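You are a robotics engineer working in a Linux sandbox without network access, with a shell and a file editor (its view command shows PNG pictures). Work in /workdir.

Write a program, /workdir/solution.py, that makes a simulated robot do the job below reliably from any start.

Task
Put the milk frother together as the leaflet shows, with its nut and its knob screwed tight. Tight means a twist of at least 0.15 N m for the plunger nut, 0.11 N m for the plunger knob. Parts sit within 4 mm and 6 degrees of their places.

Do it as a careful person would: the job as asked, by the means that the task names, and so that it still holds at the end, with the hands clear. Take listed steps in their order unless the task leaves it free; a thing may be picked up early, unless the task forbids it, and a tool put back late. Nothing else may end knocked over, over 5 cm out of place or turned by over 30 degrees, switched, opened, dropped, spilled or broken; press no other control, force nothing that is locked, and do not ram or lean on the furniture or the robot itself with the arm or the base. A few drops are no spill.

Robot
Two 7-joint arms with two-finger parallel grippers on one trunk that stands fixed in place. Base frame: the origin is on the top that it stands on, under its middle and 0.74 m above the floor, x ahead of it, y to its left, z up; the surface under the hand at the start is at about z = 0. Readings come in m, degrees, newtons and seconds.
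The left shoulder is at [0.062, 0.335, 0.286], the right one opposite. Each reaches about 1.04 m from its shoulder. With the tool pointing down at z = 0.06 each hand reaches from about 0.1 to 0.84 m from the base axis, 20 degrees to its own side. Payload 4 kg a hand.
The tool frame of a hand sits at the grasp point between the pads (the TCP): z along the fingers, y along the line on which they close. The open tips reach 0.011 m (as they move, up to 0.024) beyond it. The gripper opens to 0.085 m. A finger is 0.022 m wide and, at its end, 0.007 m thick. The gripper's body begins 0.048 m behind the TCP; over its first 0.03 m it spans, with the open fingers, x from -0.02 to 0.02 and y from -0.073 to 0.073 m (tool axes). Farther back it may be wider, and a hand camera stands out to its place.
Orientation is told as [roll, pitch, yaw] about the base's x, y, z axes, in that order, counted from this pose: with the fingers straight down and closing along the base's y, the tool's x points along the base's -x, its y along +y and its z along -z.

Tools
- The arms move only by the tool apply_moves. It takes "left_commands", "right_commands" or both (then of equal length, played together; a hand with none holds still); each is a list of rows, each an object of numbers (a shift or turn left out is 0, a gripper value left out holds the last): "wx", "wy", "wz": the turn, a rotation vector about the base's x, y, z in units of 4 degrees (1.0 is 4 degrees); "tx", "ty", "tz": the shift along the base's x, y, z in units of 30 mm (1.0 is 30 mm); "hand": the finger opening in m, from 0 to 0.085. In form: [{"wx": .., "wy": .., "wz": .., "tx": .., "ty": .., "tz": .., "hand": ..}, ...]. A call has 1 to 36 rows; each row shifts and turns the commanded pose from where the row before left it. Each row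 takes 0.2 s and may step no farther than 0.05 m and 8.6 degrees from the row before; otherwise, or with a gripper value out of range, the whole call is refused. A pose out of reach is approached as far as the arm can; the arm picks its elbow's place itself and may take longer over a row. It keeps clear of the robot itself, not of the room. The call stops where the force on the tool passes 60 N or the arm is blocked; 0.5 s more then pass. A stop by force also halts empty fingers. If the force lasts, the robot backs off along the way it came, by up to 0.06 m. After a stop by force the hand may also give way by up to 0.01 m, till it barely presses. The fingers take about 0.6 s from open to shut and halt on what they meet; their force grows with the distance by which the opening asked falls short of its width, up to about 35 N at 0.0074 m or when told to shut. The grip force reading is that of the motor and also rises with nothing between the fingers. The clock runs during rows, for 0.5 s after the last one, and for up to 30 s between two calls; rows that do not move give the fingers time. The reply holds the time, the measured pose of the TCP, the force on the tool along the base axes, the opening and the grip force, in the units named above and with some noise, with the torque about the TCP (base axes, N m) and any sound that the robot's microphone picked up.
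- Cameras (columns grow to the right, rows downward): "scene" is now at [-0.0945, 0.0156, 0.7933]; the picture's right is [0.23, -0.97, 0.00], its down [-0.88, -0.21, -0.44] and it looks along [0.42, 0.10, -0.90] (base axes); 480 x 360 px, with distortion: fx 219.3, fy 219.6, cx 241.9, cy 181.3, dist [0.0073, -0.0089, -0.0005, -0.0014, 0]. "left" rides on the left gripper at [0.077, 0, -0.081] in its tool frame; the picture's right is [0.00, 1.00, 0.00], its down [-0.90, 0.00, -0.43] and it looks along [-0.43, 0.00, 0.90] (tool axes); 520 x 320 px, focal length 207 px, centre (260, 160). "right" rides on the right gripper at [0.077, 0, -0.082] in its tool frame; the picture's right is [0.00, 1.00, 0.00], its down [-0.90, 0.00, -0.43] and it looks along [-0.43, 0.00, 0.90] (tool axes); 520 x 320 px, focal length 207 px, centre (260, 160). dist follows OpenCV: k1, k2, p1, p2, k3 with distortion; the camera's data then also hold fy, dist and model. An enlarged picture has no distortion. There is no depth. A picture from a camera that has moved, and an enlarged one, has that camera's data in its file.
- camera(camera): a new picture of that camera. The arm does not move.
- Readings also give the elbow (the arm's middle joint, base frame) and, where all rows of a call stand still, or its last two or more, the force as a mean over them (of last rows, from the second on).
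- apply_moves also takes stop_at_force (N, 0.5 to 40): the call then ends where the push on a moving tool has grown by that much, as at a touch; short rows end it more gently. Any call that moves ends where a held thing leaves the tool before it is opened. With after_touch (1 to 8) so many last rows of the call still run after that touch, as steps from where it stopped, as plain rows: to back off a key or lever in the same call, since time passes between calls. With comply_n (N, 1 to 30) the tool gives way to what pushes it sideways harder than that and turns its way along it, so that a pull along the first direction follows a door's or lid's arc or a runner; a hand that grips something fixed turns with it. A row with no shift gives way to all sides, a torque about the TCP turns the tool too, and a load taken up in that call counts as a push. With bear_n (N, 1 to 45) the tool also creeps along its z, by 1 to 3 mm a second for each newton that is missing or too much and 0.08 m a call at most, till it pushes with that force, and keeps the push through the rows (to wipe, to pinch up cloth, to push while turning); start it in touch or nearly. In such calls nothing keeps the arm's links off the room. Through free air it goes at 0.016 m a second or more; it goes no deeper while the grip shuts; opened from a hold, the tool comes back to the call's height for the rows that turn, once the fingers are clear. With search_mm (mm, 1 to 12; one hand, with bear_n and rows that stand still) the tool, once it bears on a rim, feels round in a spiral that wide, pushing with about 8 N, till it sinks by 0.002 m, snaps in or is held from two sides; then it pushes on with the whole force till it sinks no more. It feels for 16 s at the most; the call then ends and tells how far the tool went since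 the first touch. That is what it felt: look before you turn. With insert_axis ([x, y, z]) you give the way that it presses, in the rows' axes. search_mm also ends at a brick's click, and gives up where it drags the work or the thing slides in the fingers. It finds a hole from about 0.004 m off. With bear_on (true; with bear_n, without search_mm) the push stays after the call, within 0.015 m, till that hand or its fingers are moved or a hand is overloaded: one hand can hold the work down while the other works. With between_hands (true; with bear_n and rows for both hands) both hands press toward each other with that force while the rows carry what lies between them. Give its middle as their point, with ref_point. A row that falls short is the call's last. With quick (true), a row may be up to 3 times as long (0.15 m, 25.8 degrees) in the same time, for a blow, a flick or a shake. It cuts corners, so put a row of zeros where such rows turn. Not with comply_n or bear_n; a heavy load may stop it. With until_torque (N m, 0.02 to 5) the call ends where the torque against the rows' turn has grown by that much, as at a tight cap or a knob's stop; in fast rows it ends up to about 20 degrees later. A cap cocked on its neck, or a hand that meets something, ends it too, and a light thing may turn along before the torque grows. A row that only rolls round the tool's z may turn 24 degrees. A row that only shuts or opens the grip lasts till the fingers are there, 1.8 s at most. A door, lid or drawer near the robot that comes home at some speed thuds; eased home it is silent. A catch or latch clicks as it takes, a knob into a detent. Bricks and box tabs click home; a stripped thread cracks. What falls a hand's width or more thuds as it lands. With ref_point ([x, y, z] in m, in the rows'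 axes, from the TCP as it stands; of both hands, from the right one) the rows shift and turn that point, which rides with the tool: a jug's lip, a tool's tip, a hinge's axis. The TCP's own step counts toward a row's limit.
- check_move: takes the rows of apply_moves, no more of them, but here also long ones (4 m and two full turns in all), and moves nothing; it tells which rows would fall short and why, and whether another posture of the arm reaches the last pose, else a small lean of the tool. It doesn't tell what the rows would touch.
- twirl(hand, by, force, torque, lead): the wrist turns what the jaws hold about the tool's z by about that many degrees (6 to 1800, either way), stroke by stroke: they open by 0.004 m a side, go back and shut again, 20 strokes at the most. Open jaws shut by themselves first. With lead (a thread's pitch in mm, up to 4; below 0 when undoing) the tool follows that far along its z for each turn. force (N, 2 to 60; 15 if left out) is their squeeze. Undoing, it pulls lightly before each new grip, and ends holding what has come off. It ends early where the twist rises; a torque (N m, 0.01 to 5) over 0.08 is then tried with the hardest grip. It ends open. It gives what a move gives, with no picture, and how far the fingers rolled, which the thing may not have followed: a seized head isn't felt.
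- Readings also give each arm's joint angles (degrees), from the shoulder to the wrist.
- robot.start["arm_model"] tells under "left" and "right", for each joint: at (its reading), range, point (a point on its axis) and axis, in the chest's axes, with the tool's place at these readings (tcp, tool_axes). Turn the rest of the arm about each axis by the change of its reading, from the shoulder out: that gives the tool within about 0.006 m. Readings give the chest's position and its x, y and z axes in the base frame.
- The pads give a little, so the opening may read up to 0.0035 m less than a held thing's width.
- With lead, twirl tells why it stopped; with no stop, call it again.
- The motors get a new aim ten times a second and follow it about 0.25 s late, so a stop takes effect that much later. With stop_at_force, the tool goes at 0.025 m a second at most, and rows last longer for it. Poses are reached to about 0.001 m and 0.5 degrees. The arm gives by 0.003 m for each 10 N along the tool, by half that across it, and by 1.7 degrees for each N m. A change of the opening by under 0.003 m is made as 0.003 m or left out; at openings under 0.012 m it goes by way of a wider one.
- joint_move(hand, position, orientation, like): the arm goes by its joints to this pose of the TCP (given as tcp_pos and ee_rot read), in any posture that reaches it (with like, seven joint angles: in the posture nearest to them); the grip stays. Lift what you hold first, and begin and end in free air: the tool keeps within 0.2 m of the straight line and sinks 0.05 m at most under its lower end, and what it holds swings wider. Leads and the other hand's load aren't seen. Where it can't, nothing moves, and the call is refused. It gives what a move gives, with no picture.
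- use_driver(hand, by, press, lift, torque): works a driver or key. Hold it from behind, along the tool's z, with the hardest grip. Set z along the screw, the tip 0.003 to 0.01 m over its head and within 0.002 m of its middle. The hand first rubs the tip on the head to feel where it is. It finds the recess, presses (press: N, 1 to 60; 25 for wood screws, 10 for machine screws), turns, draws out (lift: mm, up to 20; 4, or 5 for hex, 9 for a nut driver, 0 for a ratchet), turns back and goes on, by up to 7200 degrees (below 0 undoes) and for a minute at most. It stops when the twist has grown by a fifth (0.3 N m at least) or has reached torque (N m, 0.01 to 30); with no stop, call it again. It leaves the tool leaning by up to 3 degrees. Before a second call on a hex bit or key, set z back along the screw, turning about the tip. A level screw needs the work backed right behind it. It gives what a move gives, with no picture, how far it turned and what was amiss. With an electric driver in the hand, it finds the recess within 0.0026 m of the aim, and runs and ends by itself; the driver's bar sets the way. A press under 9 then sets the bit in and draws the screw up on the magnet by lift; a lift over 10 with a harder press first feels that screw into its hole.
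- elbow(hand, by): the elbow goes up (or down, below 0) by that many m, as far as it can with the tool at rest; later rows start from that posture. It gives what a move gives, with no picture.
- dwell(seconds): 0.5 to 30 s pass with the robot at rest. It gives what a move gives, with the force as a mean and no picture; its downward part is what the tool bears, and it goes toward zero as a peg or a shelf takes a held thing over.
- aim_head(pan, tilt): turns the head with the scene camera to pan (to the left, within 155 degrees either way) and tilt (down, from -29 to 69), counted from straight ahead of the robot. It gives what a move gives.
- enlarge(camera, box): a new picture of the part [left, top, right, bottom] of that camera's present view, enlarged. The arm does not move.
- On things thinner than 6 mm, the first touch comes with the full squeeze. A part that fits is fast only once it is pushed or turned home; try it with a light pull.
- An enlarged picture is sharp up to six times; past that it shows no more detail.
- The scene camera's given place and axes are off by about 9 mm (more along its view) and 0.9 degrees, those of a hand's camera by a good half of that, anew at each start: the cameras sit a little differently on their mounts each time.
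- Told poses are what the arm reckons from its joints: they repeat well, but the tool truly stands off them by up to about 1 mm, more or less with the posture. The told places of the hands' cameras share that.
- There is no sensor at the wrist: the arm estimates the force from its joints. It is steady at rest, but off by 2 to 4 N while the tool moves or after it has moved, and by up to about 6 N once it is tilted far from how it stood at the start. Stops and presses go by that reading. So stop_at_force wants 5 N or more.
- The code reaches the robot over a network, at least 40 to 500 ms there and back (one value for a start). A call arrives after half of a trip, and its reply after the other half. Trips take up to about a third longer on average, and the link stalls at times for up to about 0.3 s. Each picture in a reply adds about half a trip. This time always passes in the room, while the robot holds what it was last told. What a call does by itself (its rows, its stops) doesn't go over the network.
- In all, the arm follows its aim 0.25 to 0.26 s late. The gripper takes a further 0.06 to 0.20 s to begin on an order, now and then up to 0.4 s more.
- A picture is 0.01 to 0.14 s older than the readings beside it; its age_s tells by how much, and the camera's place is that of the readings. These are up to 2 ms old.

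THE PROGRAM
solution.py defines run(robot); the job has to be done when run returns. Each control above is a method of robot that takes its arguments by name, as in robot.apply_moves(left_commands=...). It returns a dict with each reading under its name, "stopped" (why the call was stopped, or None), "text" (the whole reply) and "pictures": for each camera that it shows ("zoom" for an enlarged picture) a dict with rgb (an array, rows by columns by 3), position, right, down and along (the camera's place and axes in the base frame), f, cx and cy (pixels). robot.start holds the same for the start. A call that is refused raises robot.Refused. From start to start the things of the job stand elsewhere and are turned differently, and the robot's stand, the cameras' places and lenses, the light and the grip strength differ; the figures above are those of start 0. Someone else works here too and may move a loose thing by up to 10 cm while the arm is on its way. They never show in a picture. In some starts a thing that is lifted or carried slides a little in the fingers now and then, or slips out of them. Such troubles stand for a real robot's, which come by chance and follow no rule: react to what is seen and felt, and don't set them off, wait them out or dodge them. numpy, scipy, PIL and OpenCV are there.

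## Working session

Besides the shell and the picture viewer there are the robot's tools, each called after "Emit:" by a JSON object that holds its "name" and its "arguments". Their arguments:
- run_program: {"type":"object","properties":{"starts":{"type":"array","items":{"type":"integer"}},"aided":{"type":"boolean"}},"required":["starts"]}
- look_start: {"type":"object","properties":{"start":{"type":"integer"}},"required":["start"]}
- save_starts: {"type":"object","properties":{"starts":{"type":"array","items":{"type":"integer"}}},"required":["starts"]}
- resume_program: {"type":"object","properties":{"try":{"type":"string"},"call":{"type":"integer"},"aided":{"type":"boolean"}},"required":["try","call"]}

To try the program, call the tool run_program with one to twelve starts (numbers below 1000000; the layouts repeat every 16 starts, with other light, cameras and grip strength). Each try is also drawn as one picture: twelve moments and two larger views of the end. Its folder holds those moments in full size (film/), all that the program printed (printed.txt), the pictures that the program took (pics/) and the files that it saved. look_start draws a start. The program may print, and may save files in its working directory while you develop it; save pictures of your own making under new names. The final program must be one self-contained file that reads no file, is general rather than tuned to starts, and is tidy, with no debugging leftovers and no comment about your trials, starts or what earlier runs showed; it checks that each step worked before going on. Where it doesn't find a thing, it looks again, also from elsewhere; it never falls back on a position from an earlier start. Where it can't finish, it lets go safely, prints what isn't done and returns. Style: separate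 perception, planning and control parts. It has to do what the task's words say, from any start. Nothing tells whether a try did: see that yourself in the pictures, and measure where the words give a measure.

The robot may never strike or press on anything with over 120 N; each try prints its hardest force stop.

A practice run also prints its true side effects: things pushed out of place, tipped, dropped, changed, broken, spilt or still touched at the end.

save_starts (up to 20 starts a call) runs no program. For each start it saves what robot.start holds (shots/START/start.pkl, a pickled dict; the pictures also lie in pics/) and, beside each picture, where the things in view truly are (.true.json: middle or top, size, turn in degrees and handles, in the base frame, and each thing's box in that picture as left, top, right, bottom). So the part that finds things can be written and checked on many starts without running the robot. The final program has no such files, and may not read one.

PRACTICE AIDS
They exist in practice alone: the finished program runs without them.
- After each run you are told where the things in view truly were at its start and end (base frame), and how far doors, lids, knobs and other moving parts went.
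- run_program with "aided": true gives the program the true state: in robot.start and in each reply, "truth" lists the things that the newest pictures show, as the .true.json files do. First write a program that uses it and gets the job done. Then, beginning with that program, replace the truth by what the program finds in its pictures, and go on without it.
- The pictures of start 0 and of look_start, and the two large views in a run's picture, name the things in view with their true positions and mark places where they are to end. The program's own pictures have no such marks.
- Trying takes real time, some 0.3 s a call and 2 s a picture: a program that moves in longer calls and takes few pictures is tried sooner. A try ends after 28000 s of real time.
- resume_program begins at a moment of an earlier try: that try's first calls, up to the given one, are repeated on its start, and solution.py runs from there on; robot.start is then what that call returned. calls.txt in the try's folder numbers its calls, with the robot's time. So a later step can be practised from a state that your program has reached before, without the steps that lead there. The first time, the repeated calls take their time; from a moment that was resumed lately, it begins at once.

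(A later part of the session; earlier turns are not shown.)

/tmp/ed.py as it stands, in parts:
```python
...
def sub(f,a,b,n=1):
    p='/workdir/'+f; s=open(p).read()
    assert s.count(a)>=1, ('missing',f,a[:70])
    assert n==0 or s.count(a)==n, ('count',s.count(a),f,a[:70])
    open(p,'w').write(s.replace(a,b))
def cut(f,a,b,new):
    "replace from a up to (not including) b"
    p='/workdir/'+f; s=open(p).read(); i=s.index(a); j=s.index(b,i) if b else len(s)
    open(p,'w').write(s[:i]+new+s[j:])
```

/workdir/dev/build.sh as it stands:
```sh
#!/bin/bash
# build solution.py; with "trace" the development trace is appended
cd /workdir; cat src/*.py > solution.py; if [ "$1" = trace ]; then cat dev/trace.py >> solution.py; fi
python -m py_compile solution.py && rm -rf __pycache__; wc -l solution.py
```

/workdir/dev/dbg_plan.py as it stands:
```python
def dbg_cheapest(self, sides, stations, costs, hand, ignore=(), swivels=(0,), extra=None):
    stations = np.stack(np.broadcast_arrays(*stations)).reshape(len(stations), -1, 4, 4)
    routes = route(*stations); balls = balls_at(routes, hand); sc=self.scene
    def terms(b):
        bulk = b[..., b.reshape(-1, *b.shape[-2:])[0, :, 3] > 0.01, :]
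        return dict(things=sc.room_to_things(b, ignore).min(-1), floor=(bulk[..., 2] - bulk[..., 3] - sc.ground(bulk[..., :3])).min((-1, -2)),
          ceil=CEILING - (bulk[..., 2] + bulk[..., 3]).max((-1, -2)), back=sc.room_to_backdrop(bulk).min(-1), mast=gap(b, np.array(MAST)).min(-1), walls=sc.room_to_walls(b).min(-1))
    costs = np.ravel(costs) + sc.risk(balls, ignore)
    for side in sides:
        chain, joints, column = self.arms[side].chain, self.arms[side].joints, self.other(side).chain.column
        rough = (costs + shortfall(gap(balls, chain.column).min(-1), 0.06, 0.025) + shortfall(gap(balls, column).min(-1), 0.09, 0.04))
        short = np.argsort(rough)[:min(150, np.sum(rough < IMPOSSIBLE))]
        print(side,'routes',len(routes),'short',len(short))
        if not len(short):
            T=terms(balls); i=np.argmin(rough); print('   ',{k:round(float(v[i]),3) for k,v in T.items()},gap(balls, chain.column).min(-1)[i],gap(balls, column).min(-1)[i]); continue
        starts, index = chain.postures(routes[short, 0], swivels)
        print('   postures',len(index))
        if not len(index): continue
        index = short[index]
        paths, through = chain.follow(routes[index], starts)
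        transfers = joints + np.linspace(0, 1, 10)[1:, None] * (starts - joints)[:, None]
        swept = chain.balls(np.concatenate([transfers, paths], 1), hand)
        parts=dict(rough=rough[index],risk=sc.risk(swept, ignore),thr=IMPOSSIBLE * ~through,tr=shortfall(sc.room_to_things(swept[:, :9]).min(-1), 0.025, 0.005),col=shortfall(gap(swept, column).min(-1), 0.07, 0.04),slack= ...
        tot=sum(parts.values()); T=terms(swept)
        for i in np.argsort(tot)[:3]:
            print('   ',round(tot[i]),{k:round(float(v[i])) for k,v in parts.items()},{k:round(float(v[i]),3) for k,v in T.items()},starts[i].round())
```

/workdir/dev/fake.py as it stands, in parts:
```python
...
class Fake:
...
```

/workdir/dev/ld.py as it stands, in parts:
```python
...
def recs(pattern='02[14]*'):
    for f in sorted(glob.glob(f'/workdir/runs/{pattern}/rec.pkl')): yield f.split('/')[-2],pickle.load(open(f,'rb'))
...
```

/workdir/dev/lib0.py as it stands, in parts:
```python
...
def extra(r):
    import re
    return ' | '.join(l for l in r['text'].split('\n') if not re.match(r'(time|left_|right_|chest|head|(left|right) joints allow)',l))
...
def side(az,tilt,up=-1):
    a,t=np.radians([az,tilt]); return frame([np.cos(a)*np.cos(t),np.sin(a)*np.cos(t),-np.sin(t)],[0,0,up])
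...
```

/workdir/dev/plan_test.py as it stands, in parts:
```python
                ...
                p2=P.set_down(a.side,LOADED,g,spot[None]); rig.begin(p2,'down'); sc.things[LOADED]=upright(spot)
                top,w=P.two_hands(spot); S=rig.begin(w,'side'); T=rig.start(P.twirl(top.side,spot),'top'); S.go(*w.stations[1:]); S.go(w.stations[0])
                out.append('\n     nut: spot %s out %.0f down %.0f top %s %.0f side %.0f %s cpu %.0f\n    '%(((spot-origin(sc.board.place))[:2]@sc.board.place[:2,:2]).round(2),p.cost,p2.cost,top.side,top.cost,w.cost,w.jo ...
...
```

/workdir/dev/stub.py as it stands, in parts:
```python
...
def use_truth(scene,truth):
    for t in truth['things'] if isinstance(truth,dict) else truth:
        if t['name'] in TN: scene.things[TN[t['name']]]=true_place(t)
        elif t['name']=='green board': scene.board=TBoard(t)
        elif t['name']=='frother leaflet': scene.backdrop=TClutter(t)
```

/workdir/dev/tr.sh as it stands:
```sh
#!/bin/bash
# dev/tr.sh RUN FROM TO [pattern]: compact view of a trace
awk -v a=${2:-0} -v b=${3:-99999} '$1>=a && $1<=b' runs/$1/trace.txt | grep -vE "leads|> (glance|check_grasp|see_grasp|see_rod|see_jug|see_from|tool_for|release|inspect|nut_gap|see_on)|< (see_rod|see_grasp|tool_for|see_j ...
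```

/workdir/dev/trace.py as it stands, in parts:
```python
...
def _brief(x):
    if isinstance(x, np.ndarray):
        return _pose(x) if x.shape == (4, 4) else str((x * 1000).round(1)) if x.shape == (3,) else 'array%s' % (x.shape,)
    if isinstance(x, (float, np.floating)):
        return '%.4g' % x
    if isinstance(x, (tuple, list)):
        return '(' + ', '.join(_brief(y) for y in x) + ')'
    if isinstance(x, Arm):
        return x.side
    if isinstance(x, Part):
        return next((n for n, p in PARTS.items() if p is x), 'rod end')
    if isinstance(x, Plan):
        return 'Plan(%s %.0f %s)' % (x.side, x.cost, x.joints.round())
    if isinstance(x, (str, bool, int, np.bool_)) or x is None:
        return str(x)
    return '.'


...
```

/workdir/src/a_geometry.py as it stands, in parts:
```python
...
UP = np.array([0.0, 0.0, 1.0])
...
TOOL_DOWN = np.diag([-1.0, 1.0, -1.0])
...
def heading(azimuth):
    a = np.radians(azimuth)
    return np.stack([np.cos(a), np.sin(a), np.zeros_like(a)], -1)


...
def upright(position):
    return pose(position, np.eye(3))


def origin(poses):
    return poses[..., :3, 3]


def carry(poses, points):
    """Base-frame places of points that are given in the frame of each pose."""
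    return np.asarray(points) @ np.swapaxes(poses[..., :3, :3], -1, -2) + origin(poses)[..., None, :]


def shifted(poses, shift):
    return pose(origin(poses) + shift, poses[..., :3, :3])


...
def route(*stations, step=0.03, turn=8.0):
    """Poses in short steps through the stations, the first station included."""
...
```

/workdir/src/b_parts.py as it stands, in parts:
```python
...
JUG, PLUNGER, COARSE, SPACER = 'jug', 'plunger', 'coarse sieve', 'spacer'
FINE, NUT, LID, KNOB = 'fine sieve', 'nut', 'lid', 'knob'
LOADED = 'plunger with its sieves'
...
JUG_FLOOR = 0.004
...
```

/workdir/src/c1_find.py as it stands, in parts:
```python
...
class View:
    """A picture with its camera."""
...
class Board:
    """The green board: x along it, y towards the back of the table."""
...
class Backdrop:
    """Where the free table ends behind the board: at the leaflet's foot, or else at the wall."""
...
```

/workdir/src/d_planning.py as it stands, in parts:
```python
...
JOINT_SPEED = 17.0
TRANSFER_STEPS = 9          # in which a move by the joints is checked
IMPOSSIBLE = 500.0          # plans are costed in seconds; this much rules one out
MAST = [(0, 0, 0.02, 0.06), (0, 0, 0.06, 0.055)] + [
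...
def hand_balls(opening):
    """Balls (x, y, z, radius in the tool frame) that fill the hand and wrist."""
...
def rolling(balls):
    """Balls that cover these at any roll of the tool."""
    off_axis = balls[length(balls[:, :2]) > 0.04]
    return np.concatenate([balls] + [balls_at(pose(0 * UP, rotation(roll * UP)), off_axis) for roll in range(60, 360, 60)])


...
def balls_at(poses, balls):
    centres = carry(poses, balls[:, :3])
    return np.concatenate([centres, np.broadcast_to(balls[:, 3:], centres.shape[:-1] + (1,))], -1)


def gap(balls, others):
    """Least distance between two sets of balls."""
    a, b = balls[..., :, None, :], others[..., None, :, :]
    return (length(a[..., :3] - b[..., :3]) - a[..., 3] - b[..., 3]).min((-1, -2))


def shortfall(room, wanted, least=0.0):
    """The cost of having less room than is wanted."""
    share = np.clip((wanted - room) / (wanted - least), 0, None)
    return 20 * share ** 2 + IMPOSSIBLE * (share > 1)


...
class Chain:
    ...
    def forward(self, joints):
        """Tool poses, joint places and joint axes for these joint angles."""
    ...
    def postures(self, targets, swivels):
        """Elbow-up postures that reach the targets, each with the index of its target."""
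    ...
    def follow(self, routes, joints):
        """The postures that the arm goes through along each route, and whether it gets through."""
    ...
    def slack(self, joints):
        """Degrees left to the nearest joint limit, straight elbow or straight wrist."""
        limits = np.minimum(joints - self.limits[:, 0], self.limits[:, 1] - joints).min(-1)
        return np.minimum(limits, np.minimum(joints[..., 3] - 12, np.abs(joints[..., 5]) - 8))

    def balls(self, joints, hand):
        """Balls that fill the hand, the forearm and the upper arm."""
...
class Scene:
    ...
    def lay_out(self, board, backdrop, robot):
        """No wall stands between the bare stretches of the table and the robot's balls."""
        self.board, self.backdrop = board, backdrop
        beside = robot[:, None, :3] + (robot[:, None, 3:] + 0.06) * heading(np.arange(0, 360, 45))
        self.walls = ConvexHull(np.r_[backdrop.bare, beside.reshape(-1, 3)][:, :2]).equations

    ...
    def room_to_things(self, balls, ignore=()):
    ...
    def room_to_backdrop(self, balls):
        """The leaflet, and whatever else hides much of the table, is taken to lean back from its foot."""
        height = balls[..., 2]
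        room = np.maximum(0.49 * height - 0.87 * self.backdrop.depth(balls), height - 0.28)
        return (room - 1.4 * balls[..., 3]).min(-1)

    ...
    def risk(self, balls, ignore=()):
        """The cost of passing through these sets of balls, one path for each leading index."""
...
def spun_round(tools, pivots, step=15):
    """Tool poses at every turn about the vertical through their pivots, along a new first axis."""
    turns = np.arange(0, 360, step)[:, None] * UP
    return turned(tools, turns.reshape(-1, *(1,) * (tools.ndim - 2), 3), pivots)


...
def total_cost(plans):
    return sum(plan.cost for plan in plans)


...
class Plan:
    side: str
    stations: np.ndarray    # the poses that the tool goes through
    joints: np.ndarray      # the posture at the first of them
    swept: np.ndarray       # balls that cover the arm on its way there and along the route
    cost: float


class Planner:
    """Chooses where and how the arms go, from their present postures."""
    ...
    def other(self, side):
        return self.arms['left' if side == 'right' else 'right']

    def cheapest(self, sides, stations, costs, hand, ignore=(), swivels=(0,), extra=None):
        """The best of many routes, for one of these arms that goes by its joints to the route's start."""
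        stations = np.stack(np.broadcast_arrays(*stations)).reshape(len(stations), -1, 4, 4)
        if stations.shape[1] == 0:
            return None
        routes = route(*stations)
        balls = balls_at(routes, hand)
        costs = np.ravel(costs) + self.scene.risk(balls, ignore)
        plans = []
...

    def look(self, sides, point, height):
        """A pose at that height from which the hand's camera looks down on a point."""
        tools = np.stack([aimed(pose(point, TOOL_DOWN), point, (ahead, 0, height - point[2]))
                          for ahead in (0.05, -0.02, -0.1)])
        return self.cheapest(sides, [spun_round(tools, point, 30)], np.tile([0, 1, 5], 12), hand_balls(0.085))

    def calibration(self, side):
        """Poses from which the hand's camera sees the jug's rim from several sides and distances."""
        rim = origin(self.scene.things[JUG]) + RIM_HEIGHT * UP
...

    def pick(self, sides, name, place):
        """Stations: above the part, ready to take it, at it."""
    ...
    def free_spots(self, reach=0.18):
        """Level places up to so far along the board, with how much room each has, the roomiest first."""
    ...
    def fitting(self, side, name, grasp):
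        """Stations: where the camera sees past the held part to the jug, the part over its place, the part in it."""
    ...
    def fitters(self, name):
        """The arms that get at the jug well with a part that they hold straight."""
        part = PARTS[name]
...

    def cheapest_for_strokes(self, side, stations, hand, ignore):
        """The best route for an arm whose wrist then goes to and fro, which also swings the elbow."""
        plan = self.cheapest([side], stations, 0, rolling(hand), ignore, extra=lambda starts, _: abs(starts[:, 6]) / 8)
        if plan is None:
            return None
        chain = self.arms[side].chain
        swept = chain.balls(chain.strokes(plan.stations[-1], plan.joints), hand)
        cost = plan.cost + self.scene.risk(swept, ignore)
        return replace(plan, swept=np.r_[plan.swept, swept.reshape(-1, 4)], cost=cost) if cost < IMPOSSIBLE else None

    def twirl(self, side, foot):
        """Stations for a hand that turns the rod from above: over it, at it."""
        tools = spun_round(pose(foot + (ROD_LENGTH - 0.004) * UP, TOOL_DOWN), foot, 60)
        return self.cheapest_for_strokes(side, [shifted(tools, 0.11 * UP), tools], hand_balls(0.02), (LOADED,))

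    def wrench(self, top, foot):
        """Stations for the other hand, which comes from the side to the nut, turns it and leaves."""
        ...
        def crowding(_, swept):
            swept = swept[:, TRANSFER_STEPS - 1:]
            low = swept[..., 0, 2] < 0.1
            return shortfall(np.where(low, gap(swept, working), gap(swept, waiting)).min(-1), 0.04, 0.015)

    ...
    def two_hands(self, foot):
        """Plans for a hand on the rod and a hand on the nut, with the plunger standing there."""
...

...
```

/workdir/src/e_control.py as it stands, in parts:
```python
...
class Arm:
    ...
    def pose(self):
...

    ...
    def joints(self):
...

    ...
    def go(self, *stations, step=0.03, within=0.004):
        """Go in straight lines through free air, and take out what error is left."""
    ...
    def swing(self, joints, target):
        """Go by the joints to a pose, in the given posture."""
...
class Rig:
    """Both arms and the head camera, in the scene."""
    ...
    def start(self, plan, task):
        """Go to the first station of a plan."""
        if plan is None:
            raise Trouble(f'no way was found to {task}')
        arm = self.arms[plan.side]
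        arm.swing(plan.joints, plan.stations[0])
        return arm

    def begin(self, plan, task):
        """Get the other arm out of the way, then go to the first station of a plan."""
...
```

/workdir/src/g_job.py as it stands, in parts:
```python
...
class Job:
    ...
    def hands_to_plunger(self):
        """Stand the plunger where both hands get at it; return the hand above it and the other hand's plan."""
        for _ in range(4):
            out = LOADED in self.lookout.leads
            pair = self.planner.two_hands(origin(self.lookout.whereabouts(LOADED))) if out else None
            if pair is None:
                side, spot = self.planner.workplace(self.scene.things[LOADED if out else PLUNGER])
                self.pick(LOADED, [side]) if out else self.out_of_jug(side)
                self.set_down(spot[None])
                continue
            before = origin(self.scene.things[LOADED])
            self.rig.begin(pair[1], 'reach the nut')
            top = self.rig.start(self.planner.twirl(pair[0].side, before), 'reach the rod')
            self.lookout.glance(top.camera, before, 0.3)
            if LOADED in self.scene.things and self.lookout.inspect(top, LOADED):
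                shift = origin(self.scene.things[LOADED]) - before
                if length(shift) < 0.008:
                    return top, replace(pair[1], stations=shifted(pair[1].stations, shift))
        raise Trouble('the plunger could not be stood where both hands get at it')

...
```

```bash
cd /workdir && grep -E "leaflet" runs/027_start3/trace.txt | cut -c1-150; dev/tr.sh 027_start3 172 186 "start|go |swing" | cut -c1-220; cat > /tmp/d.py <<'E'
exec(open('/workdir/dev/ld.py').read())
import re
sys.path.insert(0,'/workdir/dev'); import fake
HEAD={int(n.split('start')[1])%16:[r for r in rec if r['cam']=='scene'][0]['picture'] for n,rec in recs()}
def setup(k):
    F=fake.Fake(k); rig=Rig(F); sc=rig.scene; P=rig.planner; use_truth(sc,F.start['truth']); tc=sc.backdrop
    for a in rig.arms.values(): a.go(shifted(a.pose,(.36-origin(a.pose)[2])*UP))
    v=View(HEAD.get(int(k),F.start['pictures']['scene'])); b=Board(v); tb=sc.board.place; sc.lay_out(b,Backdrop(v,b),np.r_[[(*a.chain.foot,.13) for a in rig.arms.values()],rig.balls()])
    sc.board.place=sc.backdrop.place=shifted(b.place,origin(tb)-origin(b.place)); return rig,sc,P,tc
rig,sc,P,tc=setup('3')
last=9
for l in open('runs/027_start3/trace.txt'):
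    m=re.search(r'^\s*(\d+).* \. \w+ (left|right).* q \[(.*)\]',l)
    if m:
        q=np.array(m.group(3).split(),float); B=rig.arms[m.group(2)].chain.balls(q,hand_balls(.04)); r=sc.room_to_backdrop(B)
        if r<0.01 and abs(r-last)>.004: print(m.group(1),m.group(2),q,round(r,3)); last=r
E
python /tmp/d.py
```

```text
   1    1.2             * truth frother leaflet [0.509, 0.004, 0.133] -131.0 [0.42, 0.193, 0.265]
 180  287.8             * truth frother leaflet [0.518, -0.003, 0.133] -132.0 [0.42, 0.193, 0.265]
 174 273.4  go left [372.2 328.5 241] tilt 179.5 | at [372.1 328.7 241.7] tilt 179.5 open 0.0180 grip 0.0 F [-1.1 1 -1.2] q [17 5 18 114 -1 61 -119]
 174 273.4 start reach the nut Plan(right 14 [33 61 0 46 -57 87 -72])
 175 282.7  swing right [453.7 233.3 240] tilt 122.0 | at [453.7 232.9 239.8] tilt 122.0 open 0.0380 grip 0.0 F [-0.9 -3.2 0.7] q [33 60 2 46 -59 88 -72]
 175 282.7 start reach the rod Plan(left 1 [-0 4 0 111 -0 65 -120])
 176 284.3  swing left [373.5 328.8 266] tilt 180.0 | at [373.1 328.4 266.1] tilt 179.9 open 0.0180 grip 0.0 F [-1.5 1.1 -0.2] q [1 4 1 111 0 66 -120]
 180 287.8  go right [413.6 278.2 102.8] tilt 122.0 | at [413.3 279.2 102.6] tilt 121.9 open 0.0461 grip 0.1 F [-1.5 -2.2 1.2] q [38 70 -1 52 -60 75 -62]
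 184 292.3  go right [381.7 318.2 70.9] tilt 122.0 | at [381 317.6 71] tilt 122.0 open 0.0461 grip 0.1 F [-1.3 -3.4 1.4] q [41 73 -2 51 -62 70 -62]
180 right [ 38.  70.  -1.  52. -60.  75. -62.] -0.034
184 right [ 41.  73.  -2.  51. -62.  70. -62.] -0.015
292 right [ 40.  74.  -8.  51. -56.  68. -64.] -0.007
```

```bash
cd /workdir && sed -i '/^rig,sc,P,tc=setup/,$d' /tmp/d.py && cp /tmp/d.py dev/su.py && cat > /tmp/d2.py <<'E'
exec(open('/workdir/dev/su.py').read())
for k in sys.argv[1:]:
    rig,sc,P,tc=setup(k)
    for n in (PLUNGER,COARSE,SPACER,FINE,NUT): sc.things.pop(n,None)
    loc=lambda p:((p-origin(sc.board.place))[:2]@sc.board.place[:2,:2]).round(2)
    print(k,'axis',sc.board.place[:2,0].round(2),{n:loc(origin(p)) for n,p in sc.things.items()},'handle',(sc.things[JUG][:2,0]@sc.board.place[:2,:2]).round(1),'leaflet',sc.backdrop.feet[200:400].min().round(3))
    spots,room=P.free_spots(.3); out=[]
    for s in spots[room>.05]:
        pr=P.two_hands(s)
        if pr: out.append((round(total_cost(pr)),tuple(loc(s).tolist()),pr[0].side[0],round(pr[0].cost),pr[1].joints.round().astype(int).tolist()))
    for o in sorted(out)[:6]: print('   ',o)
E
(python /tmp/d2.py 5 0 > /tmp/p1.txt & python /tmp/d2.py 8 14 > /tmp/p2.txt; wait; cat /tmp/p1.txt /tmp/p2.txt)
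```

```text
5 axis [-0.7  -0.71] {'jug': array([-0.,  0.]), 'lid': array([0.09, 0.05]), 'knob': array([0.18, 0.04])} handle [0. 1.] leaflet 0.162
    (18, (-0.09, 0.06), 'r', 9, [-13, 36, 25, 103, -51, 97, -25])
    (19, (-0.12, 0.06), 'r', 9, [-17, 36, 25, 103, -52, 96, -27])
    (20, (-0.09, 0.0), 'r', 8, [-20, 35, 25, 105, -45, 98, -20])
    (31, (-0.12, 0.0), 'r', 9, [-56, 21, 0, 129, -49, 76, -26])
0 axis [-0.71 -0.71] {'jug': array([-0.,  0.]), 'lid': array([0.22, 0.04]), 'knob': array([ 0.28, -0.05])} handle [0. 1.] leaflet 0.152
    (18, (-0.3, 0.06), 'l', 10, [54, 45, -25, 85, 101, 42, 71])
    (19, (-0.3, -0.0), 'l', 11, [54, 44, -25, 86, 107, 33, 72])
    (21, (-0.3, -0.06), 'l', 12, [37, 52, -50, 86, 117, 32, 88])
    (69, (0.09, 0.0), 'l', 12, [22, 19, 0, 134, -84, 57, -32])
    (70, (0.09, -0.06), 'l', 26, [30, 23, 0, 126, -80, 58, -37])
    (82, (0.18, -0.06), 'l', 17, [26, 27, 0, 118, -60, 71, -36])
8 axis [-0.7  -0.71] {'jug': array([-0.,  0.]), 'lid': array([0.13, 0.08]), 'knob': array([0.26, 0.12])} handle [0. 1.] leaflet 0.15
    (19, (-0.12, 0.0), 'r', 9, [-24, 35, 25, 104, -46, 98, -21])
    (19, (-0.09, -0.06), 'r', 9, [-52, 29, 0, 114, -35, 87, -24])
    (19, (-0.09, 0.0), 'r', 8, [-43, 29, 0, 114, -42, 84, -28])
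    (19, (-0.09, 0.06), 'r', 9, [-35, 29, 0, 113, -48, 81, -32])
    (20, (-0.12, 0.06), 'r', 9, [-38, 29, 0, 113, -50, 80, -33])
    (63, (0.3, 0.06), 'r', 13, [21, 23, 0, 125, -61, 70, -33])
14 axis [-0.59 -0.81] {'jug': array([-0.03,  0.03]), 'lid': array([0.14, 0.05]), 'knob': array([ 0.17, -0.04])} handle [0.9 0.4] leaflet 0.166
    (15, (-0.12, -0.0), 'r', 8, [-37, 38, 0, 94, -32, 98, -27])
    (15, (-0.12, 0.06), 'r', 8, [-30, 40, 0, 90, -37, 97, -33])
    (17, (-0.09, -0.06), 'r', 9, [-43, 34, 0, 103, -27, 96, -21])
    (17, (-0.06, -0.06), 'r', 10, [-46, 29, 0, 113, -28, 91, -20])
    (18, (-0.3, 0.06), 'l', 9, [42, 36, 0, 99, 75, -29, 126])
    (19, (-0.3, -0.0), 'l', 10, [43, 39, 0, 93, 88, -35, 118])
```

```bash
cd /workdir && cat > /tmp/d3.py <<'E'
exec(open('/workdir/dev/su.py').read())
exec(open('/workdir/dev/dbg_plan.py').read().replace('extra(swept)','extra(starts,swept)'))
k=sys.argv[1]; rig,sc,P,tc=setup(k)
for s in rig.arms:
    p=P.calibration(s); a=rig.begin(p,'cal'); a.go(*p.stations)
for n in (PLUNGER,COARSE,SPACER,FINE,NUT):
    fs=P.fitters(n); p=P.pick(fs,n,sc.things[n]); a=rig.begin(p,n); g=np.linalg.inv(p.stations[-1])@sc.things.pop(n); rig.begin(P.fitting(a.side,n,g),'f')
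    if n==PLUNGER: sc.things[PLUNGER]=upright(origin(sc.things[JUG])+JUG_FLOOR*UP)
print({s:a.joints.round() for s,a in rig.arms.items()})
spot=carry(sc.board.place,[(-.12,0.06,.01)])[0]
top=P.twirl('right',spot); print(top and top.cost)
Planner.cheapest=dbg_cheapest
P.wrench(top,spot)
E
(python /tmp/d3.py 5 > /tmp/p1.txt 2>&1 & python /tmp/d3.py 14 > /tmp/p2.txt 2>&1; wait; cat /tmp/p1.txt /tmp/p2.txt | cut -c1-280)
```

```text
{'left': array([  44.,    0.,    0.,  113.,    0.,   67., -119.]), 'right': array([ 10.,  -6.,   0., 102.,  -0.,  84., 110.])}
None
Traceback (most recent call last):
  File "/tmp/d3.py", line 13, in <module>
    P.wrench(top,spot)
    ~~~~~~~~^^^^^^^^^^
  File "<string>", line 992, in wrench
AttributeError: 'NoneType' object has no attribute 'side'
{'left': array([  42.,    2.,    0.,  111.,    0.,   67., -132.]), 'right': array([ 10.,  -6.,   0., 102.,   0.,  84., 110.])}
None
Traceback (most recent call last):
  File "/tmp/d3.py", line 13, in <module>
    P.wrench(top,spot)
    ~~~~~~~~^^^^^^^^^^
  File "<string>", line 992, in wrench
AttributeError: 'NoneType' object has no attribute 'side'
```

```bash
cd /workdir && sed -i '/^top=P.twirl/,$d' /tmp/d3.py && cat >> /tmp/d3.py <<'E'
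Planner.cheapest=dbg_cheapest
P.twirl('right',spot)
E
python /tmp/d3.py 5 | cut -c1-280
```

```text
{'left': array([  44.,    0.,    0.,  113.,    0.,   67., -119.]), 'right': array([ 10.,  -6.,   0., 102.,  -0.,  84., 110.])}
right routes 6 short 6
   postures 6
    569 {'rough': 0, 'risk': 562, 'thr': 0, 'tr': 0, 'col': 0, 'slack': 0, 'time': 6, 'extra': 1} {'things': 0.074, 'floor': 0.136, 'ceil': 0.013, 'back': 0.072, 'mast': 0.192, 'walls': -0.006} [54. 53.  0. 31. -0. 96.  6.]
    576 {'rough': 0, 'risk': 560, 'thr': 0, 'tr': 0, 'col': 0, 'slack': 0, 'time': 10, 'extra': 7} {'things': 0.074, 'floor': 0.136, 'ceil': 0.013, 'back': 0.068, 'mast': 0.192, 'walls': -0.006} [ 54.  53.   0.  31.  -0.  96. -54.]
    580 {'rough': 0, 'risk': 568, 'thr': 0, 'tr': 0, 'col': 0, 'slack': 0, 'time': 4, 'extra': 8} {'things': 0.074, 'floor': 0.136, 'ceil': 0.013, 'back': 0.072, 'mast': 0.192, 'walls': -0.009} [54. 52.  0. 31. -0. 96. 66.]
```

```bash
cd /workdir && cat > /tmp/e3.py <<'E'
exec(open('/tmp/ed.py').read())
P='src/d_planning.py'; C='src/e_control.py'; L='src/f_lookout.py'; J='src/g_job.py'
sub(P,"TRANSFER_STEPS = 9          # in which a move by the joints is checked\n","")
sub(P,"""    joints: np.ndarray      # the posture at the first of them
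""","""    joints: np.ndarray      # the posture at the first of them
    via: np.ndarray         # a posture on the way there, or None
""")
cut(P,"    def cheapest(self","    def look(self","""    def transfers(self, side, ends, hand, ignore, past):
        \"\"\"Ways by the joints to each of these postures: straight, shoulder first and shoulder last.

        Returns, for each way, the posture halfway, the swept balls and the cost.
        \"\"\"
        chain, joints, shoulder = self.arms[side].chain, self.arms[side].joints, np.arange(7) == 0
        vias = np.stack([(joints + ends) / 2, np.where(shoulder, ends, joints), np.where(shoulder, joints, ends)], 1)
        corners, share = vias[:, :, None], np.linspace(0.2, 1, 5)[:, None]
        legs = [joints + share * (corners - joints), corners + share * (ends[:, None, None] - corners)]
        swept = chain.balls(np.concatenate(legs, 2), hand)
        costs = (self.scene.risk(swept, ignore) + [0, 6, 6]
                 + shortfall(self.scene.room_to_things(swept).min(-1), 0.025, 0.005)
                 + shortfall(gap(swept, self.other(side).chain.column).min(-1), 0.07, 0.04))
        return vias, swept, costs + (shortfall(gap(swept, self.other(side).balls()).min(-1), 0.05) if past else 0)

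    def cheapest(self, sides, stations, costs, hand, ignore=(), swivels=(0,), extra=None, past=False):
        \"\"\"The best of many routes, for one of these arms that goes by its joints to the route's start.

        `extra` adds costs by first postures and swept balls. With `past`, the other arm stays where it is.
        \"\"\"
        stations = np.stack(np.broadcast_arrays(*stations)).reshape(len(stations), -1, 4, 4)
        if stations.shape[1] == 0:
            return None
        routes = route(*stations)
        balls = balls_at(routes, hand)
        costs = np.ravel(costs) + self.scene.risk(balls, ignore)
        plans = []
        for side in sides:
            chain, joints, column = self.arms[side].chain, self.arms[side].joints, self.other(side).chain.column
            rough = (costs + shortfall(gap(balls, chain.column).min(-1), 0.06, 0.025)
                     + shortfall(gap(balls, column).min(-1), 0.09, 0.04))
            short = np.argsort(rough)[:min(150, np.sum(rough < IMPOSSIBLE))]
            starts, index = chain.postures(routes[short, 0], swivels) if len(short) else ([], [])
            if not len(index):
                continue
            index = short[index]
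            paths, through = chain.follow(routes[index], starts)
            swept = chain.balls(paths, hand)
            totals = (rough[index] + self.scene.risk(swept, ignore) + IMPOSSIBLE * ~through
                      + shortfall(gap(swept, column).min(-1), 0.07, 0.04)
                      + shortfall(chain.slack(paths).min(-1), 14, 2)
                      + np.abs(starts - joints).max(-1) / JOINT_SPEED + np.abs(starts[:, 2]) / 30
                      + (0 if extra is None else extra(starts, swept)))
            few = np.argsort(totals)[:24]
            vias, swings, tolls = self.transfers(side, starts[few], hand, ignore, past)
            rank, way = np.unravel_index(np.argmin(totals[few, None] + tolls), tolls.shape)
            best = few[rank]
            plans.append(Plan(side, stations[:, index[best]], starts[best], vias[rank, way] if way else None,
                              np.r_[swings[rank, way], swept[best]].reshape(-1, 4), totals[best] + tolls[rank, way]))
        return min((plan for plan in plans if plan.cost < IMPOSSIBLE), key=lambda plan: plan.cost, default=None)

    def rest(self, side, avoid):
        \"\"\"A place, high up and near the arm's own foot, where it waits clear of the given balls.\"\"\"
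        foot, hand = self.arms[side].chain.foot, hand_balls(self.arms[side].opening)
        places = np.array([foot + reach * heading(np.sign(foot[1]) * bearing) + height * UP
                           for bearing in (-50, -30, -10, 15, 35) for reach in (0.27, 0.36) for height in (0.3, 0.36)])
        return self.cheapest([side], [spun_round(pose(places, TOOL_DOWN), places, 60)], 0, hand, past=True,
                             extra=lambda _, swept: shortfall(gap(swept[:, -1], avoid), 0.13, 0.01))

""")
sub(P,"def cheapest_for_strokes(self, side, stations, hand, ignore):","def cheapest_for_strokes(self, side, stations, hand, ignore, past=False):")
sub(P,"""rolling(hand), ignore, extra=lambda starts, _: abs(starts[:, 6]) / 8)""","""rolling(hand), ignore, past=past,
                             extra=lambda starts, _: np.abs(starts[:, 6]) / 8)""")
sub(P,"def twirl(self, side, foot):","def twirl(self, side, foot, past=False):")
sub(P,"hand_balls(0.02), (LOADED,))\n\n    def wrench","hand_balls(0.02), (LOADED,), past)\n\n    def wrench")
sub(P,"            swept = swept[:, TRANSFER_STEPS - 1:]\n","")
sub(J,"self.planner.twirl(pair[0].side, before)","self.planner.twirl(pair[0].side, before, past=True)")
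sub(C,"""        arm.swing(plan.joints, plan.stations[0])""","""        if plan.via is not None:
            arm.swing(plan.via, arm.chain.forward(plan.via)[0])
        arm.swing(plan.joints, plan.stations[0])""")
sub('dev/plan_test.py',"P.twirl(top.side,spot)","P.twirl(top.side,spot,True)")
sub('dev/trace.py',"'Plan(%s %.0f %s)' % (x.side, x.cost, x.joints.round())","'Plan(%s %.0f %s%s)' % (x.side, x.cost, x.joints.round(), '' if x.via is None else ' via')")
E
python /tmp/e3.py && dev/build.sh && (python dev/plan_test.py 0 1 2 3 4 5 6 7 > /tmp/p1.txt 2>&1 & python dev/plan_test.py 8 9 10 11 12 13 14 15 > /tmp/p2.txt 2>&1; wait; cat /tmp/p1.txt /tmp/p2.txt | tr -s ' ' | tr -d '\n' | sed -E 's/ t [0-9]+/\n/g; s/cal.*(nut: spot)/\1/' | sed -E 's/^.*nut: spot//' | cut -c1-330)
```

```text
1857 solution.py
 [-0.12 0.06] out 3 down 1 top right 5 side 3 [-23. 46. 0. 79. -39. 101. -38.] cpu 14 | plunge l 3/1 | lid r 1/2 | (down 78) | knob l 4/2 cpu 35
```

```bash
cd /workdir && cat /tmp/p1.txt /tmp/p2.txt | grep -E "nut: spot|TROUBLE|OTHER" | tr -s ' ' | cut -c1-150; grep -hoE "[0-9]+/[0-9]+" /tmp/p1.txt /tmp/p2.txt | awk -F/ '$1>15||$2>12' | tr '\n' ' '
```

```text
 nut: spot [-0.3 -0.06] out 2 down 2 top left 7 side 9 [ 37. 52. -50. 86. 117. 32. 88.] cpu 25
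 nut: spot [-0.12 0.06] out 1 down 1 top right 9 side 7 [-31. 27. 0. 118. -36. 85. -24.] cpu 20
 nut: spot [-0.12 0.06] out 1 down 1 top right 9 side 3 [-24. 46. 0. 78. -39. 101. -38.] cpu 10
 nut: spot [-0.12 0. ] out 3 down 2 top right 8 side 3 [-32. 42. 0. 85. -33. 102. -30.] cpu 10
 nut: spot [-0.12 0.06] out 1 down 1 top right 7 side 3 [-21. 48. 0. 72. -37. 105. -38.] cpu 11
 nut: spot [-0.12 0.06] out 1 down 1 top right 9 side 3 [-24. 46. 0. 78. -39. 101. -37.] cpu 11
 nut: spot [ 0.18 -0.06] out 1 down 2 top left 5 side 8 [ 15. 39. 0. 92. -37. 95. -32.] cpu 11
 nut: spot [-0.12 -0. ] out 0 down 3 top right 11 side 9 [-28. 26. 0. 119. -31. 87. -20.] cpu 27
 nut: spot [-0.12 0.06] out 1 down 1 top right 9 side 4 [-24. 46. 0. 78. -39. 101. -38.] cpu 14
 nut: spot [-0.12 0.06] out 1 down 1 top right 7 side 4 [-24. 46. 0. 78. -39. 101. -38.] cpu 10
 nut: spot [-0.03 -0.06] out 3 down 3 top right 8 side 8 [-45. 45. -25. 85. -13. 102. -33.] cpu 12
 nut: spot [-0.03 0.06] out 3 down 1 top right 6 side 4 [-35. 30. 25. 115. -38. 95. -14.] cpu 9
 nut: spot [-0.12 0.06] out 4 down 1 top right 6 side 3 [-24. 46. 0. 78. -39. 101. -38.] cpu 11
 nut: spot [ 0.18 -0.06] out 1 down 2 top left 7 side 3 [ 15. 39. 0. 92. -37. 95. -32.] cpu 13
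 nut: spot [-0.12 0.06] out 1 down 1 top right 9 side 7 [-30. 40. 0. 90. -37. 97. -33.] cpu 21
 nut: spot [-0.12 0.06] out 3 down 1 top right 5 side 3 [-23. 46. 0. 79. -39. 101. -38.] cpu 14
20/0 17/3 25/10 18/2 21/2 7/13 18/2 33/0 
```

```bash
cd /workdir && dev/build.sh trace
```

```text
2046 solution.py
```

Emit:
{"name": "run_program", "arguments": {"starts": [32,33,34,36,37,38,39,41], "aided": true}}

```text
start 32: the program ran to its end; ended at 1229 s after 642 calls; force stops 0; side effects: none; picture: runs/028_start32/film.png
truly, at the start (base frame, m): frother jug middle [0.329, 0.206, 0.063], turned -135.0 degrees; plunger middle [0.379, 0.293, 0.085], turned 24.0 degrees; coarse sieve middle [0.483, 0.313, 0.016], turned -135.0 degrees; fine sieve middle [0.393, 0.421, 0.016], turned -129.0 degrees; sieve spacer middle [0.528, 0.252, 0.008], turned -124.0 degrees; frother lid middle [0.182, 0.036, 0.024], turned 24.0 degrees; plunger nut middle [0.411, 0.156, 0.013], turned -89.0 degrees; plunger knob middle [0.078, 0.059, 0.013], turned -72.0 degrees; frother leaflet middle [0.523, 0.076, 0.133], turned -134.0 degrees; green board middle [0.315, 0.219, 0.005], turned -135.0 degrees
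truly, at the end (base frame, m): frother jug middle [0.328, 0.202, 0.063], turned -141.0 degrees; plunger middle [0.316, 0.215, 0.089], turned -115.0 degrees; coarse sieve middle [0.316, 0.214, 0.023], turned 108.0 degrees; fine sieve middle [0.316, 0.215, 0.045], turned 100.0 degrees; sieve spacer middle [0.316, 0.215, 0.034], turned 11.0 degrees; frother lid middle [0.316, 0.215, 0.121], turned 51.0 degrees; plunger nut middle [0.316, 0.215, 0.058], turned -126.0 degrees; plunger knob middle [0.316, 0.215, 0.168], turned -103.0 degrees; green board middle [0.315, 0.219, 0.005], turned -135.0 degrees; frother leaflet middle [0.523, 0.076, 0.133], turned -134.0 degrees
Trying to put the spacer on the rod: no way was found to take the spacer
Trying to screw the knob tight: the knob does not run down its thread
Trying to screw the knob tight: the knob is not on the rod
Trying to screw the knob tight: the knob is not on the rod
Trying to screw the knob tight: the knob is not on the rod
Not done: screw the knob tight
calls 642 time 1229.2 cpu 133

start 33: the program ran to its end; ended at 1353 s after 660 calls; force stops 0; side effects: none; picture: runs/028_start33/film.png
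truly, at the start (base frame, m): frother jug middle [0.237, 0.028, 0.063], turned -90.0 degrees; plunger middle [0.27, 0.123, 0.085], turned -90.0 degrees; coarse sieve middle [0.27, 0.213, 0.016], turned -90.0 degrees; fine sieve middle [0.217, 0.342, 0.006], turned -129.0 degrees; sieve spacer middle [0.352, 0.041, 0.006], turned 83.0 degrees; frother lid middle [0.289, -0.207, 0.023], turned -51.0 degrees; plunger nut middle [0.153, -0.113, 0.017], turned -35.0 degrees; plunger knob middle [0.186, -0.258, 0.013], turned -11.0 degrees; frother leaflet middle [0.502, 0.059, 0.133], turned -93.0 degrees
truly, at the end (base frame, m): frother jug middle [0.234, 0.027, 0.063], turned -95.0 degrees; plunger middle [0.214, 0.03, 0.089], turned 67.0 degrees; coarse sieve middle [0.215, 0.03, 0.023], turned 74.0 degrees; fine sieve middle [0.214, 0.029, 0.045], turned 27.0 degrees; sieve spacer middle [0.214, 0.029, 0.034], turned -153.0 degrees; frother lid middle [0.214, 0.029, 0.121], turned 4.0 degrees; plunger knob middle [0.214, 0.03, 0.17], turned 122.0 degrees; green board middle [0.218, 0.028, 0.005], turned -90.0 degrees; frother leaflet middle [0.502, 0.059, 0.133], turned -93.0 degrees
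Trying to put the coarse sieve on the rod: the right arm was stopped: stopped (right hand): the held thing left the tool; the commanded pose is now the measured one
the coarse sieve has slipped out of the hand
Trying to put the spacer on the rod: the hand missed the spacer
Trying to screw the knob tight: the knob does not run down its thread
Trying to screw the knob tight: the knob is not on the rod
Trying to screw the knob tight: the knob is not on the rod
Trying to screw the knob tight: the knob is not on the rod
Not done: screw the knob tight
calls 660 time 1353.0 cpu 141

start 34: the program ran to its end; ended at 1072 s after 528 calls; force stops 0; side effects: none; picture: runs/028_start34/film.png
truly, at the start (base frame, m): frother jug middle [0.304, 0.152, 0.063], turned -150.0 degrees; plunger middle [0.416, 0.194, 0.085], turned 49.0 degrees; coarse sieve middle [0.483, 0.243, 0.016], turned -135.0 degrees; fine sieve middle [0.42, 0.373, 0.015], turned 53.0 degrees; sieve spacer middle [0.346, 0.228, 0.016], turned -67.0 degrees; frother lid middle [0.2, -0.033, 0.024], turned 63.0 degrees; plunger nut middle [0.378, 0.272, 0.017], turned -89.0 degrees; plunger knob middle [0.115, 0.058, 0.023], turned -8.0 degrees; frother leaflet middle [0.511, -0.008, 0.133], turned -136.0 degrees; green board middle [0.315, 0.148, 0.005], turned -135.0 degrees
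truly, at the end (base frame, m): frother jug middle [0.306, 0.157, 0.063], turned -161.0 degrees; plunger middle [0.301, 0.175, 0.089], turned 124.0 degrees; coarse sieve middle [0.301, 0.175, 0.023], turned -101.0 degrees; fine sieve middle [0.301, 0.175, 0.045], turned 46.0 degrees; sieve spacer middle [0.301, 0.175, 0.034], turned -13.0 degrees; frother lid middle [0.301, 0.175, 0.121], turned 13.0 degrees; plunger nut middle [0.301, 0.175, 0.058], turned -62.0 degrees; plunger knob middle [0.301, 0.175, 0.168], turned 35.0 degrees; green board middle [0.316, 0.149, 0.005], turned -135.0 degrees; frother leaflet middle [0.511, -0.008, 0.133], turned -136.0 degrees
The frother is put together.
calls 528 time 1071.4 cpu 93

start 36: the program ran to its end; ended at 430 s after 218 calls; force stops 0; side effects: none; picture: runs/028_start36/film.png
truly, at the start (base frame, m): frother jug middle [0.329, 0.135, 0.063], turned -135.0 degrees; plunger middle [0.419, 0.179, 0.085], turned -135.0 degrees; coarse sieve middle [0.483, 0.243, 0.016], turned -135.0 degrees; fine sieve middle [0.437, 0.322, 0.016], turned 56.0 degrees; sieve spacer middle [0.365, 0.294, 0.016], turned 131.0 degrees; frother lid middle [0.275, 0.032, 0.024], turned -101.0 degrees; plunger nut middle [0.24, -0.062, 0.017], turned -123.0 degrees; plunger knob middle [0.137, -0.082, 0.013], turned 140.0 degrees; frother leaflet middle [0.514, -0.048, 0.133], turned -141.0 degrees; green board middle [0.315, 0.148, 0.005], turned -135.0 degrees
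truly, at the end (base frame, m): frother jug middle [0.329, 0.135, 0.063], turned -135.0 degrees; plunger middle [0.314, 0.148, 0.089], turned -180.0 degrees; coarse sieve middle [0.314, 0.149, 0.024], turned 176.0 degrees; fine sieve middle [0.314, 0.148, 0.046], turned 9.0 degrees; sieve spacer middle [0.315, 0.148, 0.035], turned 72.0 degrees; frother lid middle [0.275, 0.032, 0.024], turned -101.0 degrees; plunger nut middle [0.314, 0.148, 0.064], turned -67.0 degrees; plunger knob middle [0.137, -0.082, 0.013], turned 140.0 degrees; green board middle [0.315, 0.148, 0.005], turned -135.0 degrees; frother leaflet middle [0.514, -0.048, 0.133], turned -141.0 degrees
Trying to put the coarse sieve on the rod: the hand missed the coarse sieve
Trying to put the nut on the rod: no way was found to take the nut
Trying to screw the nut tight: there is no room to screw the nut down
Trying to screw the nut tight: there is no room to screw the nut down
Trying to screw the nut tight: there is no room to screw the nut down
Trying to screw the nut tight: there is no room to screw the nut down
Not done: screw the nut tight; put the plunger back into the jug; put the lid on; put the knob on the rod; screw the knob tight
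calls 218 time 428.7 cpu 138

start 37: the program ran to its end; ended at 225 s after 128 calls; force stops 0; side effects: none; picture: runs/028_start37/film.png
truly, at the start (base frame, m): frother jug middle [0.329, 0.135, 0.063], turned -135.0 degrees; plunger middle [0.419, 0.179, 0.085], turned -135.0 degrees; coarse sieve middle [0.494, 0.228, 0.016], turned -38.0 degrees; fine sieve middle [0.441, 0.334, 0.016], turned 14.0 degrees; frother lid middle [0.284, 0.047, 0.024], turned 132.0 degrees; plunger nut middle [0.196, -0.056, 0.017], turned 93.0 degrees; plunger knob middle [0.221, -0.007, 0.023], turned -142.0 degrees; frother leaflet middle [0.507, -0.033, 0.133], turned -142.0 degrees; green board middle [0.315, 0.148, 0.005], turned -135.0 degrees
truly, at the end (base frame, m): frother jug middle [0.329, 0.135, 0.063], turned -135.0 degrees; plunger middle [0.419, 0.179, 0.085], turned -135.0 degrees; coarse sieve middle [0.494, 0.228, 0.016], turned -38.0 degrees; fine sieve middle [0.441, 0.334, 0.016], turned 14.0 degrees; sieve spacer middle [0.158, -0.087, 0.006], turned 65.0 degrees; frother lid middle [0.284, 0.047, 0.024], turned 132.0 degrees; plunger nut middle [0.196, -0.056, 0.017], turned 93.0 degrees; plunger knob middle [0.221, -0.007, 0.023], turned -142.0 degrees; frother leaflet middle [0.507, -0.033, 0.133], turned -142.0 degrees; green board middle [0.315, 0.148, 0.005], turned -135.0 degrees
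Trying to find the parts: no way was found to make room
Trying to find the parts: no way was found to make room
Trying to find the parts: no way was found to make room
Trying to find the parts: no way was found to make room
Not done: find the parts; put the plunger into the jug; put the coarse sieve on the rod; put the spacer on the rod; put the fine sieve on the rod; put the nut on the rod; screw the nut tight; put the plunger back into the jug; put the lid on; put the knob on the rod; screw the knob tight
calls 128 time 224.8 cpu 73

start 38: the program ran to its end; ended at 1317 s after 565 calls; force stops 0; side effects: none; picture: runs/028_start38/film.png
truly, at the start (base frame, m): frother jug middle [0.271, 0.176, 0.063], turned -77.0 degrees; plunger middle [0.32, 0.273, 0.085], turned -90.0 degrees; coarse sieve middle [0.354, 0.382, 0.016], turned 93.0 degrees; fine sieve middle [0.185, 0.39, 0.016], turned -14.0 degrees; sieve spacer middle [0.236, 0.466, 0.006], turned -40.0 degrees; frother lid middle [0.316, 0.043, 0.024], turned -90.0 degrees; plunger nut middle [0.241, 0.009, 0.017], turned -153.0 degrees; plunger knob middle [0.194, -0.094, 0.013], turned -97.0 degrees; frother leaflet middle [0.515, 0.189, 0.133], turned -91.0 degrees; green board middle [0.268, 0.178, 0.005], turned -90.0 degrees
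truly, at the end (base frame, m): frother jug middle [0.268, 0.176, 0.063], turned -85.0 degrees; plunger middle [0.249, 0.176, 0.089], turned -125.0 degrees; coarse sieve middle [0.249, 0.176, 0.023], turned 49.0 degrees; fine sieve middle [0.249, 0.176, 0.045], turned 9.0 degrees; sieve spacer middle [0.248, 0.177, 0.034], turned -16.0 degrees; frother lid middle [0.248, 0.176, 0.121], turned -51.0 degrees; plunger knob middle [0.249, 0.176, 0.166], turned -151.0 degrees; green board middle [0.268, 0.178, 0.005], turned -90.0 degrees; frother leaflet middle [0.515, 0.189, 0.133], turned -91.0 degrees; purple t-shirt middle [0.466, -0.574, 0.027], its own corners (two of the hem, then the upper outer ends) [[0.435, -0.591, 0.005], [0.463, -0.595, 0.001], [0.527, -0.663, 0.001], [0.444, -0.478, 0.002]], the middle of its top edge [0.511, -0.562, 0.003], 22% lying open; red tea towel middle [0.262, -0.56, 0.027], its own corners [[0.179, -0.567, 0.002], [0.214, -0.673, 0.001], [0.201, -0.586, 0.053], [0.325, -0.427, 0.001]], 19% lying open
Trying to screw the knob tight: the knob does not run down its thread
Trying to screw the knob tight: the knob is not on the rod
Trying to screw the knob tight: the knob is not on the rod
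Trying to screw the knob tight: the knob is not on the rod
Not done: screw the knob tight
calls 565 time 1315.7 cpu 95

start 39: the program ran to its end; ended at 1160 s after 576 calls; force stops 0; side effects: none; picture: runs/028_start39/film.png
truly, at the start (base frame, m): frother jug middle [0.223, 0.015, 0.063], turned -70.0 degrees; plunger middle [0.27, 0.123, 0.085], turned -90.0 degrees; coarse sieve middle [0.27, 0.213, 0.016], turned -90.0 degrees; fine sieve middle [0.151, 0.26, 0.015], turned 77.0 degrees; frother lid middle [0.252, -0.185, 0.024], turned 34.0 degrees; plunger nut middle [0.198, -0.075, 0.017], turned 85.0 degrees; plunger knob middle [0.134, -0.169, 0.023], turned 83.0 degrees; frother leaflet middle [0.486, 0.051, 0.133], turned -87.0 degrees; green board middle [0.218, 0.028, 0.005], turned -90.0 degrees
truly, at the end (base frame, m): frother jug middle [0.227, 0.009, 0.063], turned -78.0 degrees; plunger middle [0.209, 0.003, 0.089], turned -39.0 degrees; coarse sieve middle [0.209, 0.003, 0.023], turned 51.0 degrees; frother lid middle [0.209, 0.004, 0.121], turned 12.0 degrees; plunger knob middle [0.209, 0.003, 0.17], turned -155.0 degrees; green board middle [0.218, 0.028, 0.005], turned -90.0 degrees; frother leaflet middle [0.486, 0.051, 0.133], turned -87.0 degrees; red tea towel middle [0.212, -0.71, 0.027], its own corners [[0.129, -0.717, 0.002], [0.164, -0.823, 0.001], [0.151, -0.736, 0.053], [0.275, -0.577, 0.001]], 19% lying open; purple t-shirt middle [0.416, -0.724, 0.027], its own corners (two of the hem, then the upper outer ends) [[0.385, -0.741, 0.005], [0.413, -0.745, 0.001], [0.477, -0.813, 0.001], [0.394, -0.628, 0.002]], the middle of its top edge [0.461, -0.712, 0.003], 22% lying open
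Trying to screw the knob tight: the knob does not run down its thread
Trying to screw the knob tight: the knob is not on the rod
Trying to screw the knob tight: the knob is not on the rod
Trying to screw the knob tight: the knob is not on the rod
Not done: screw the knob tight
calls 576 time 1159.5 cpu 105

start 41: the program ran to its end; ended at 143 s after 77 calls; force stops 0; side effects: none; picture: runs/028_start41/film.png
truly, at the start (base frame, m): frother jug middle [0.324, 0.115, 0.063], turned -133.0 degrees; plunger middle [0.409, 0.17, 0.085], turned -9.0 degrees; coarse sieve middle [0.617, 0.272, 0.006], turned -42.0 degrees; fine sieve middle [0.482, 0.329, 0.012], turned -118.0 degrees; sieve spacer middle [0.302, -0.029, 0.006], turned -42.0 degrees; frother lid middle [0.254, 0.019, 0.024], turned -135.0 degrees; plunger nut middle [0.167, -0.056, 0.013], turned 132.0 degrees; plunger knob middle [0.216, 0.162, 0.023], turned 20.0 degrees; frother leaflet middle [0.505, -0.006, 0.133], turned -135.0 degrees; green board middle [0.315, 0.148, 0.005], turned -135.0 degrees
truly, at the end (base frame, m): frother jug middle [0.324, 0.115, 0.063], turned -133.0 degrees; plunger middle [0.409, 0.17, 0.085], turned -9.0 degrees; coarse sieve middle [0.617, 0.272, 0.006], turned -42.0 degrees; fine sieve middle [0.482, 0.329, 0.012], turned -118.0 degrees; sieve spacer middle [0.302, -0.029, 0.006], turned -42.0 degrees; frother lid middle [0.254, 0.019, 0.024], turned -135.0 degrees; plunger nut middle [0.167, -0.056, 0.013], turned 132.0 degrees; plunger knob middle [0.216, 0.162, 0.023], turned 20.0 degrees; frother leaflet middle [0.505, -0.006, 0.133], turned -135.0 degrees
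Trying to find the parts: no way was found to make room
Trying to find the parts: no way was found to make room
Trying to find the parts: no way was found to make room
Trying to find the parts: no way was found to make room
Not done: find the parts; put the plunger into the jug; put the coarse sieve on the rod; put the spacer on the rod; put the fine sieve on the rod; put the nut on the rod; screw the nut tight; put the plunger back into the jug; put the lid on; put the knob on the rod; screw the knob tight
calls 77 time 142.8 cpu 46
```

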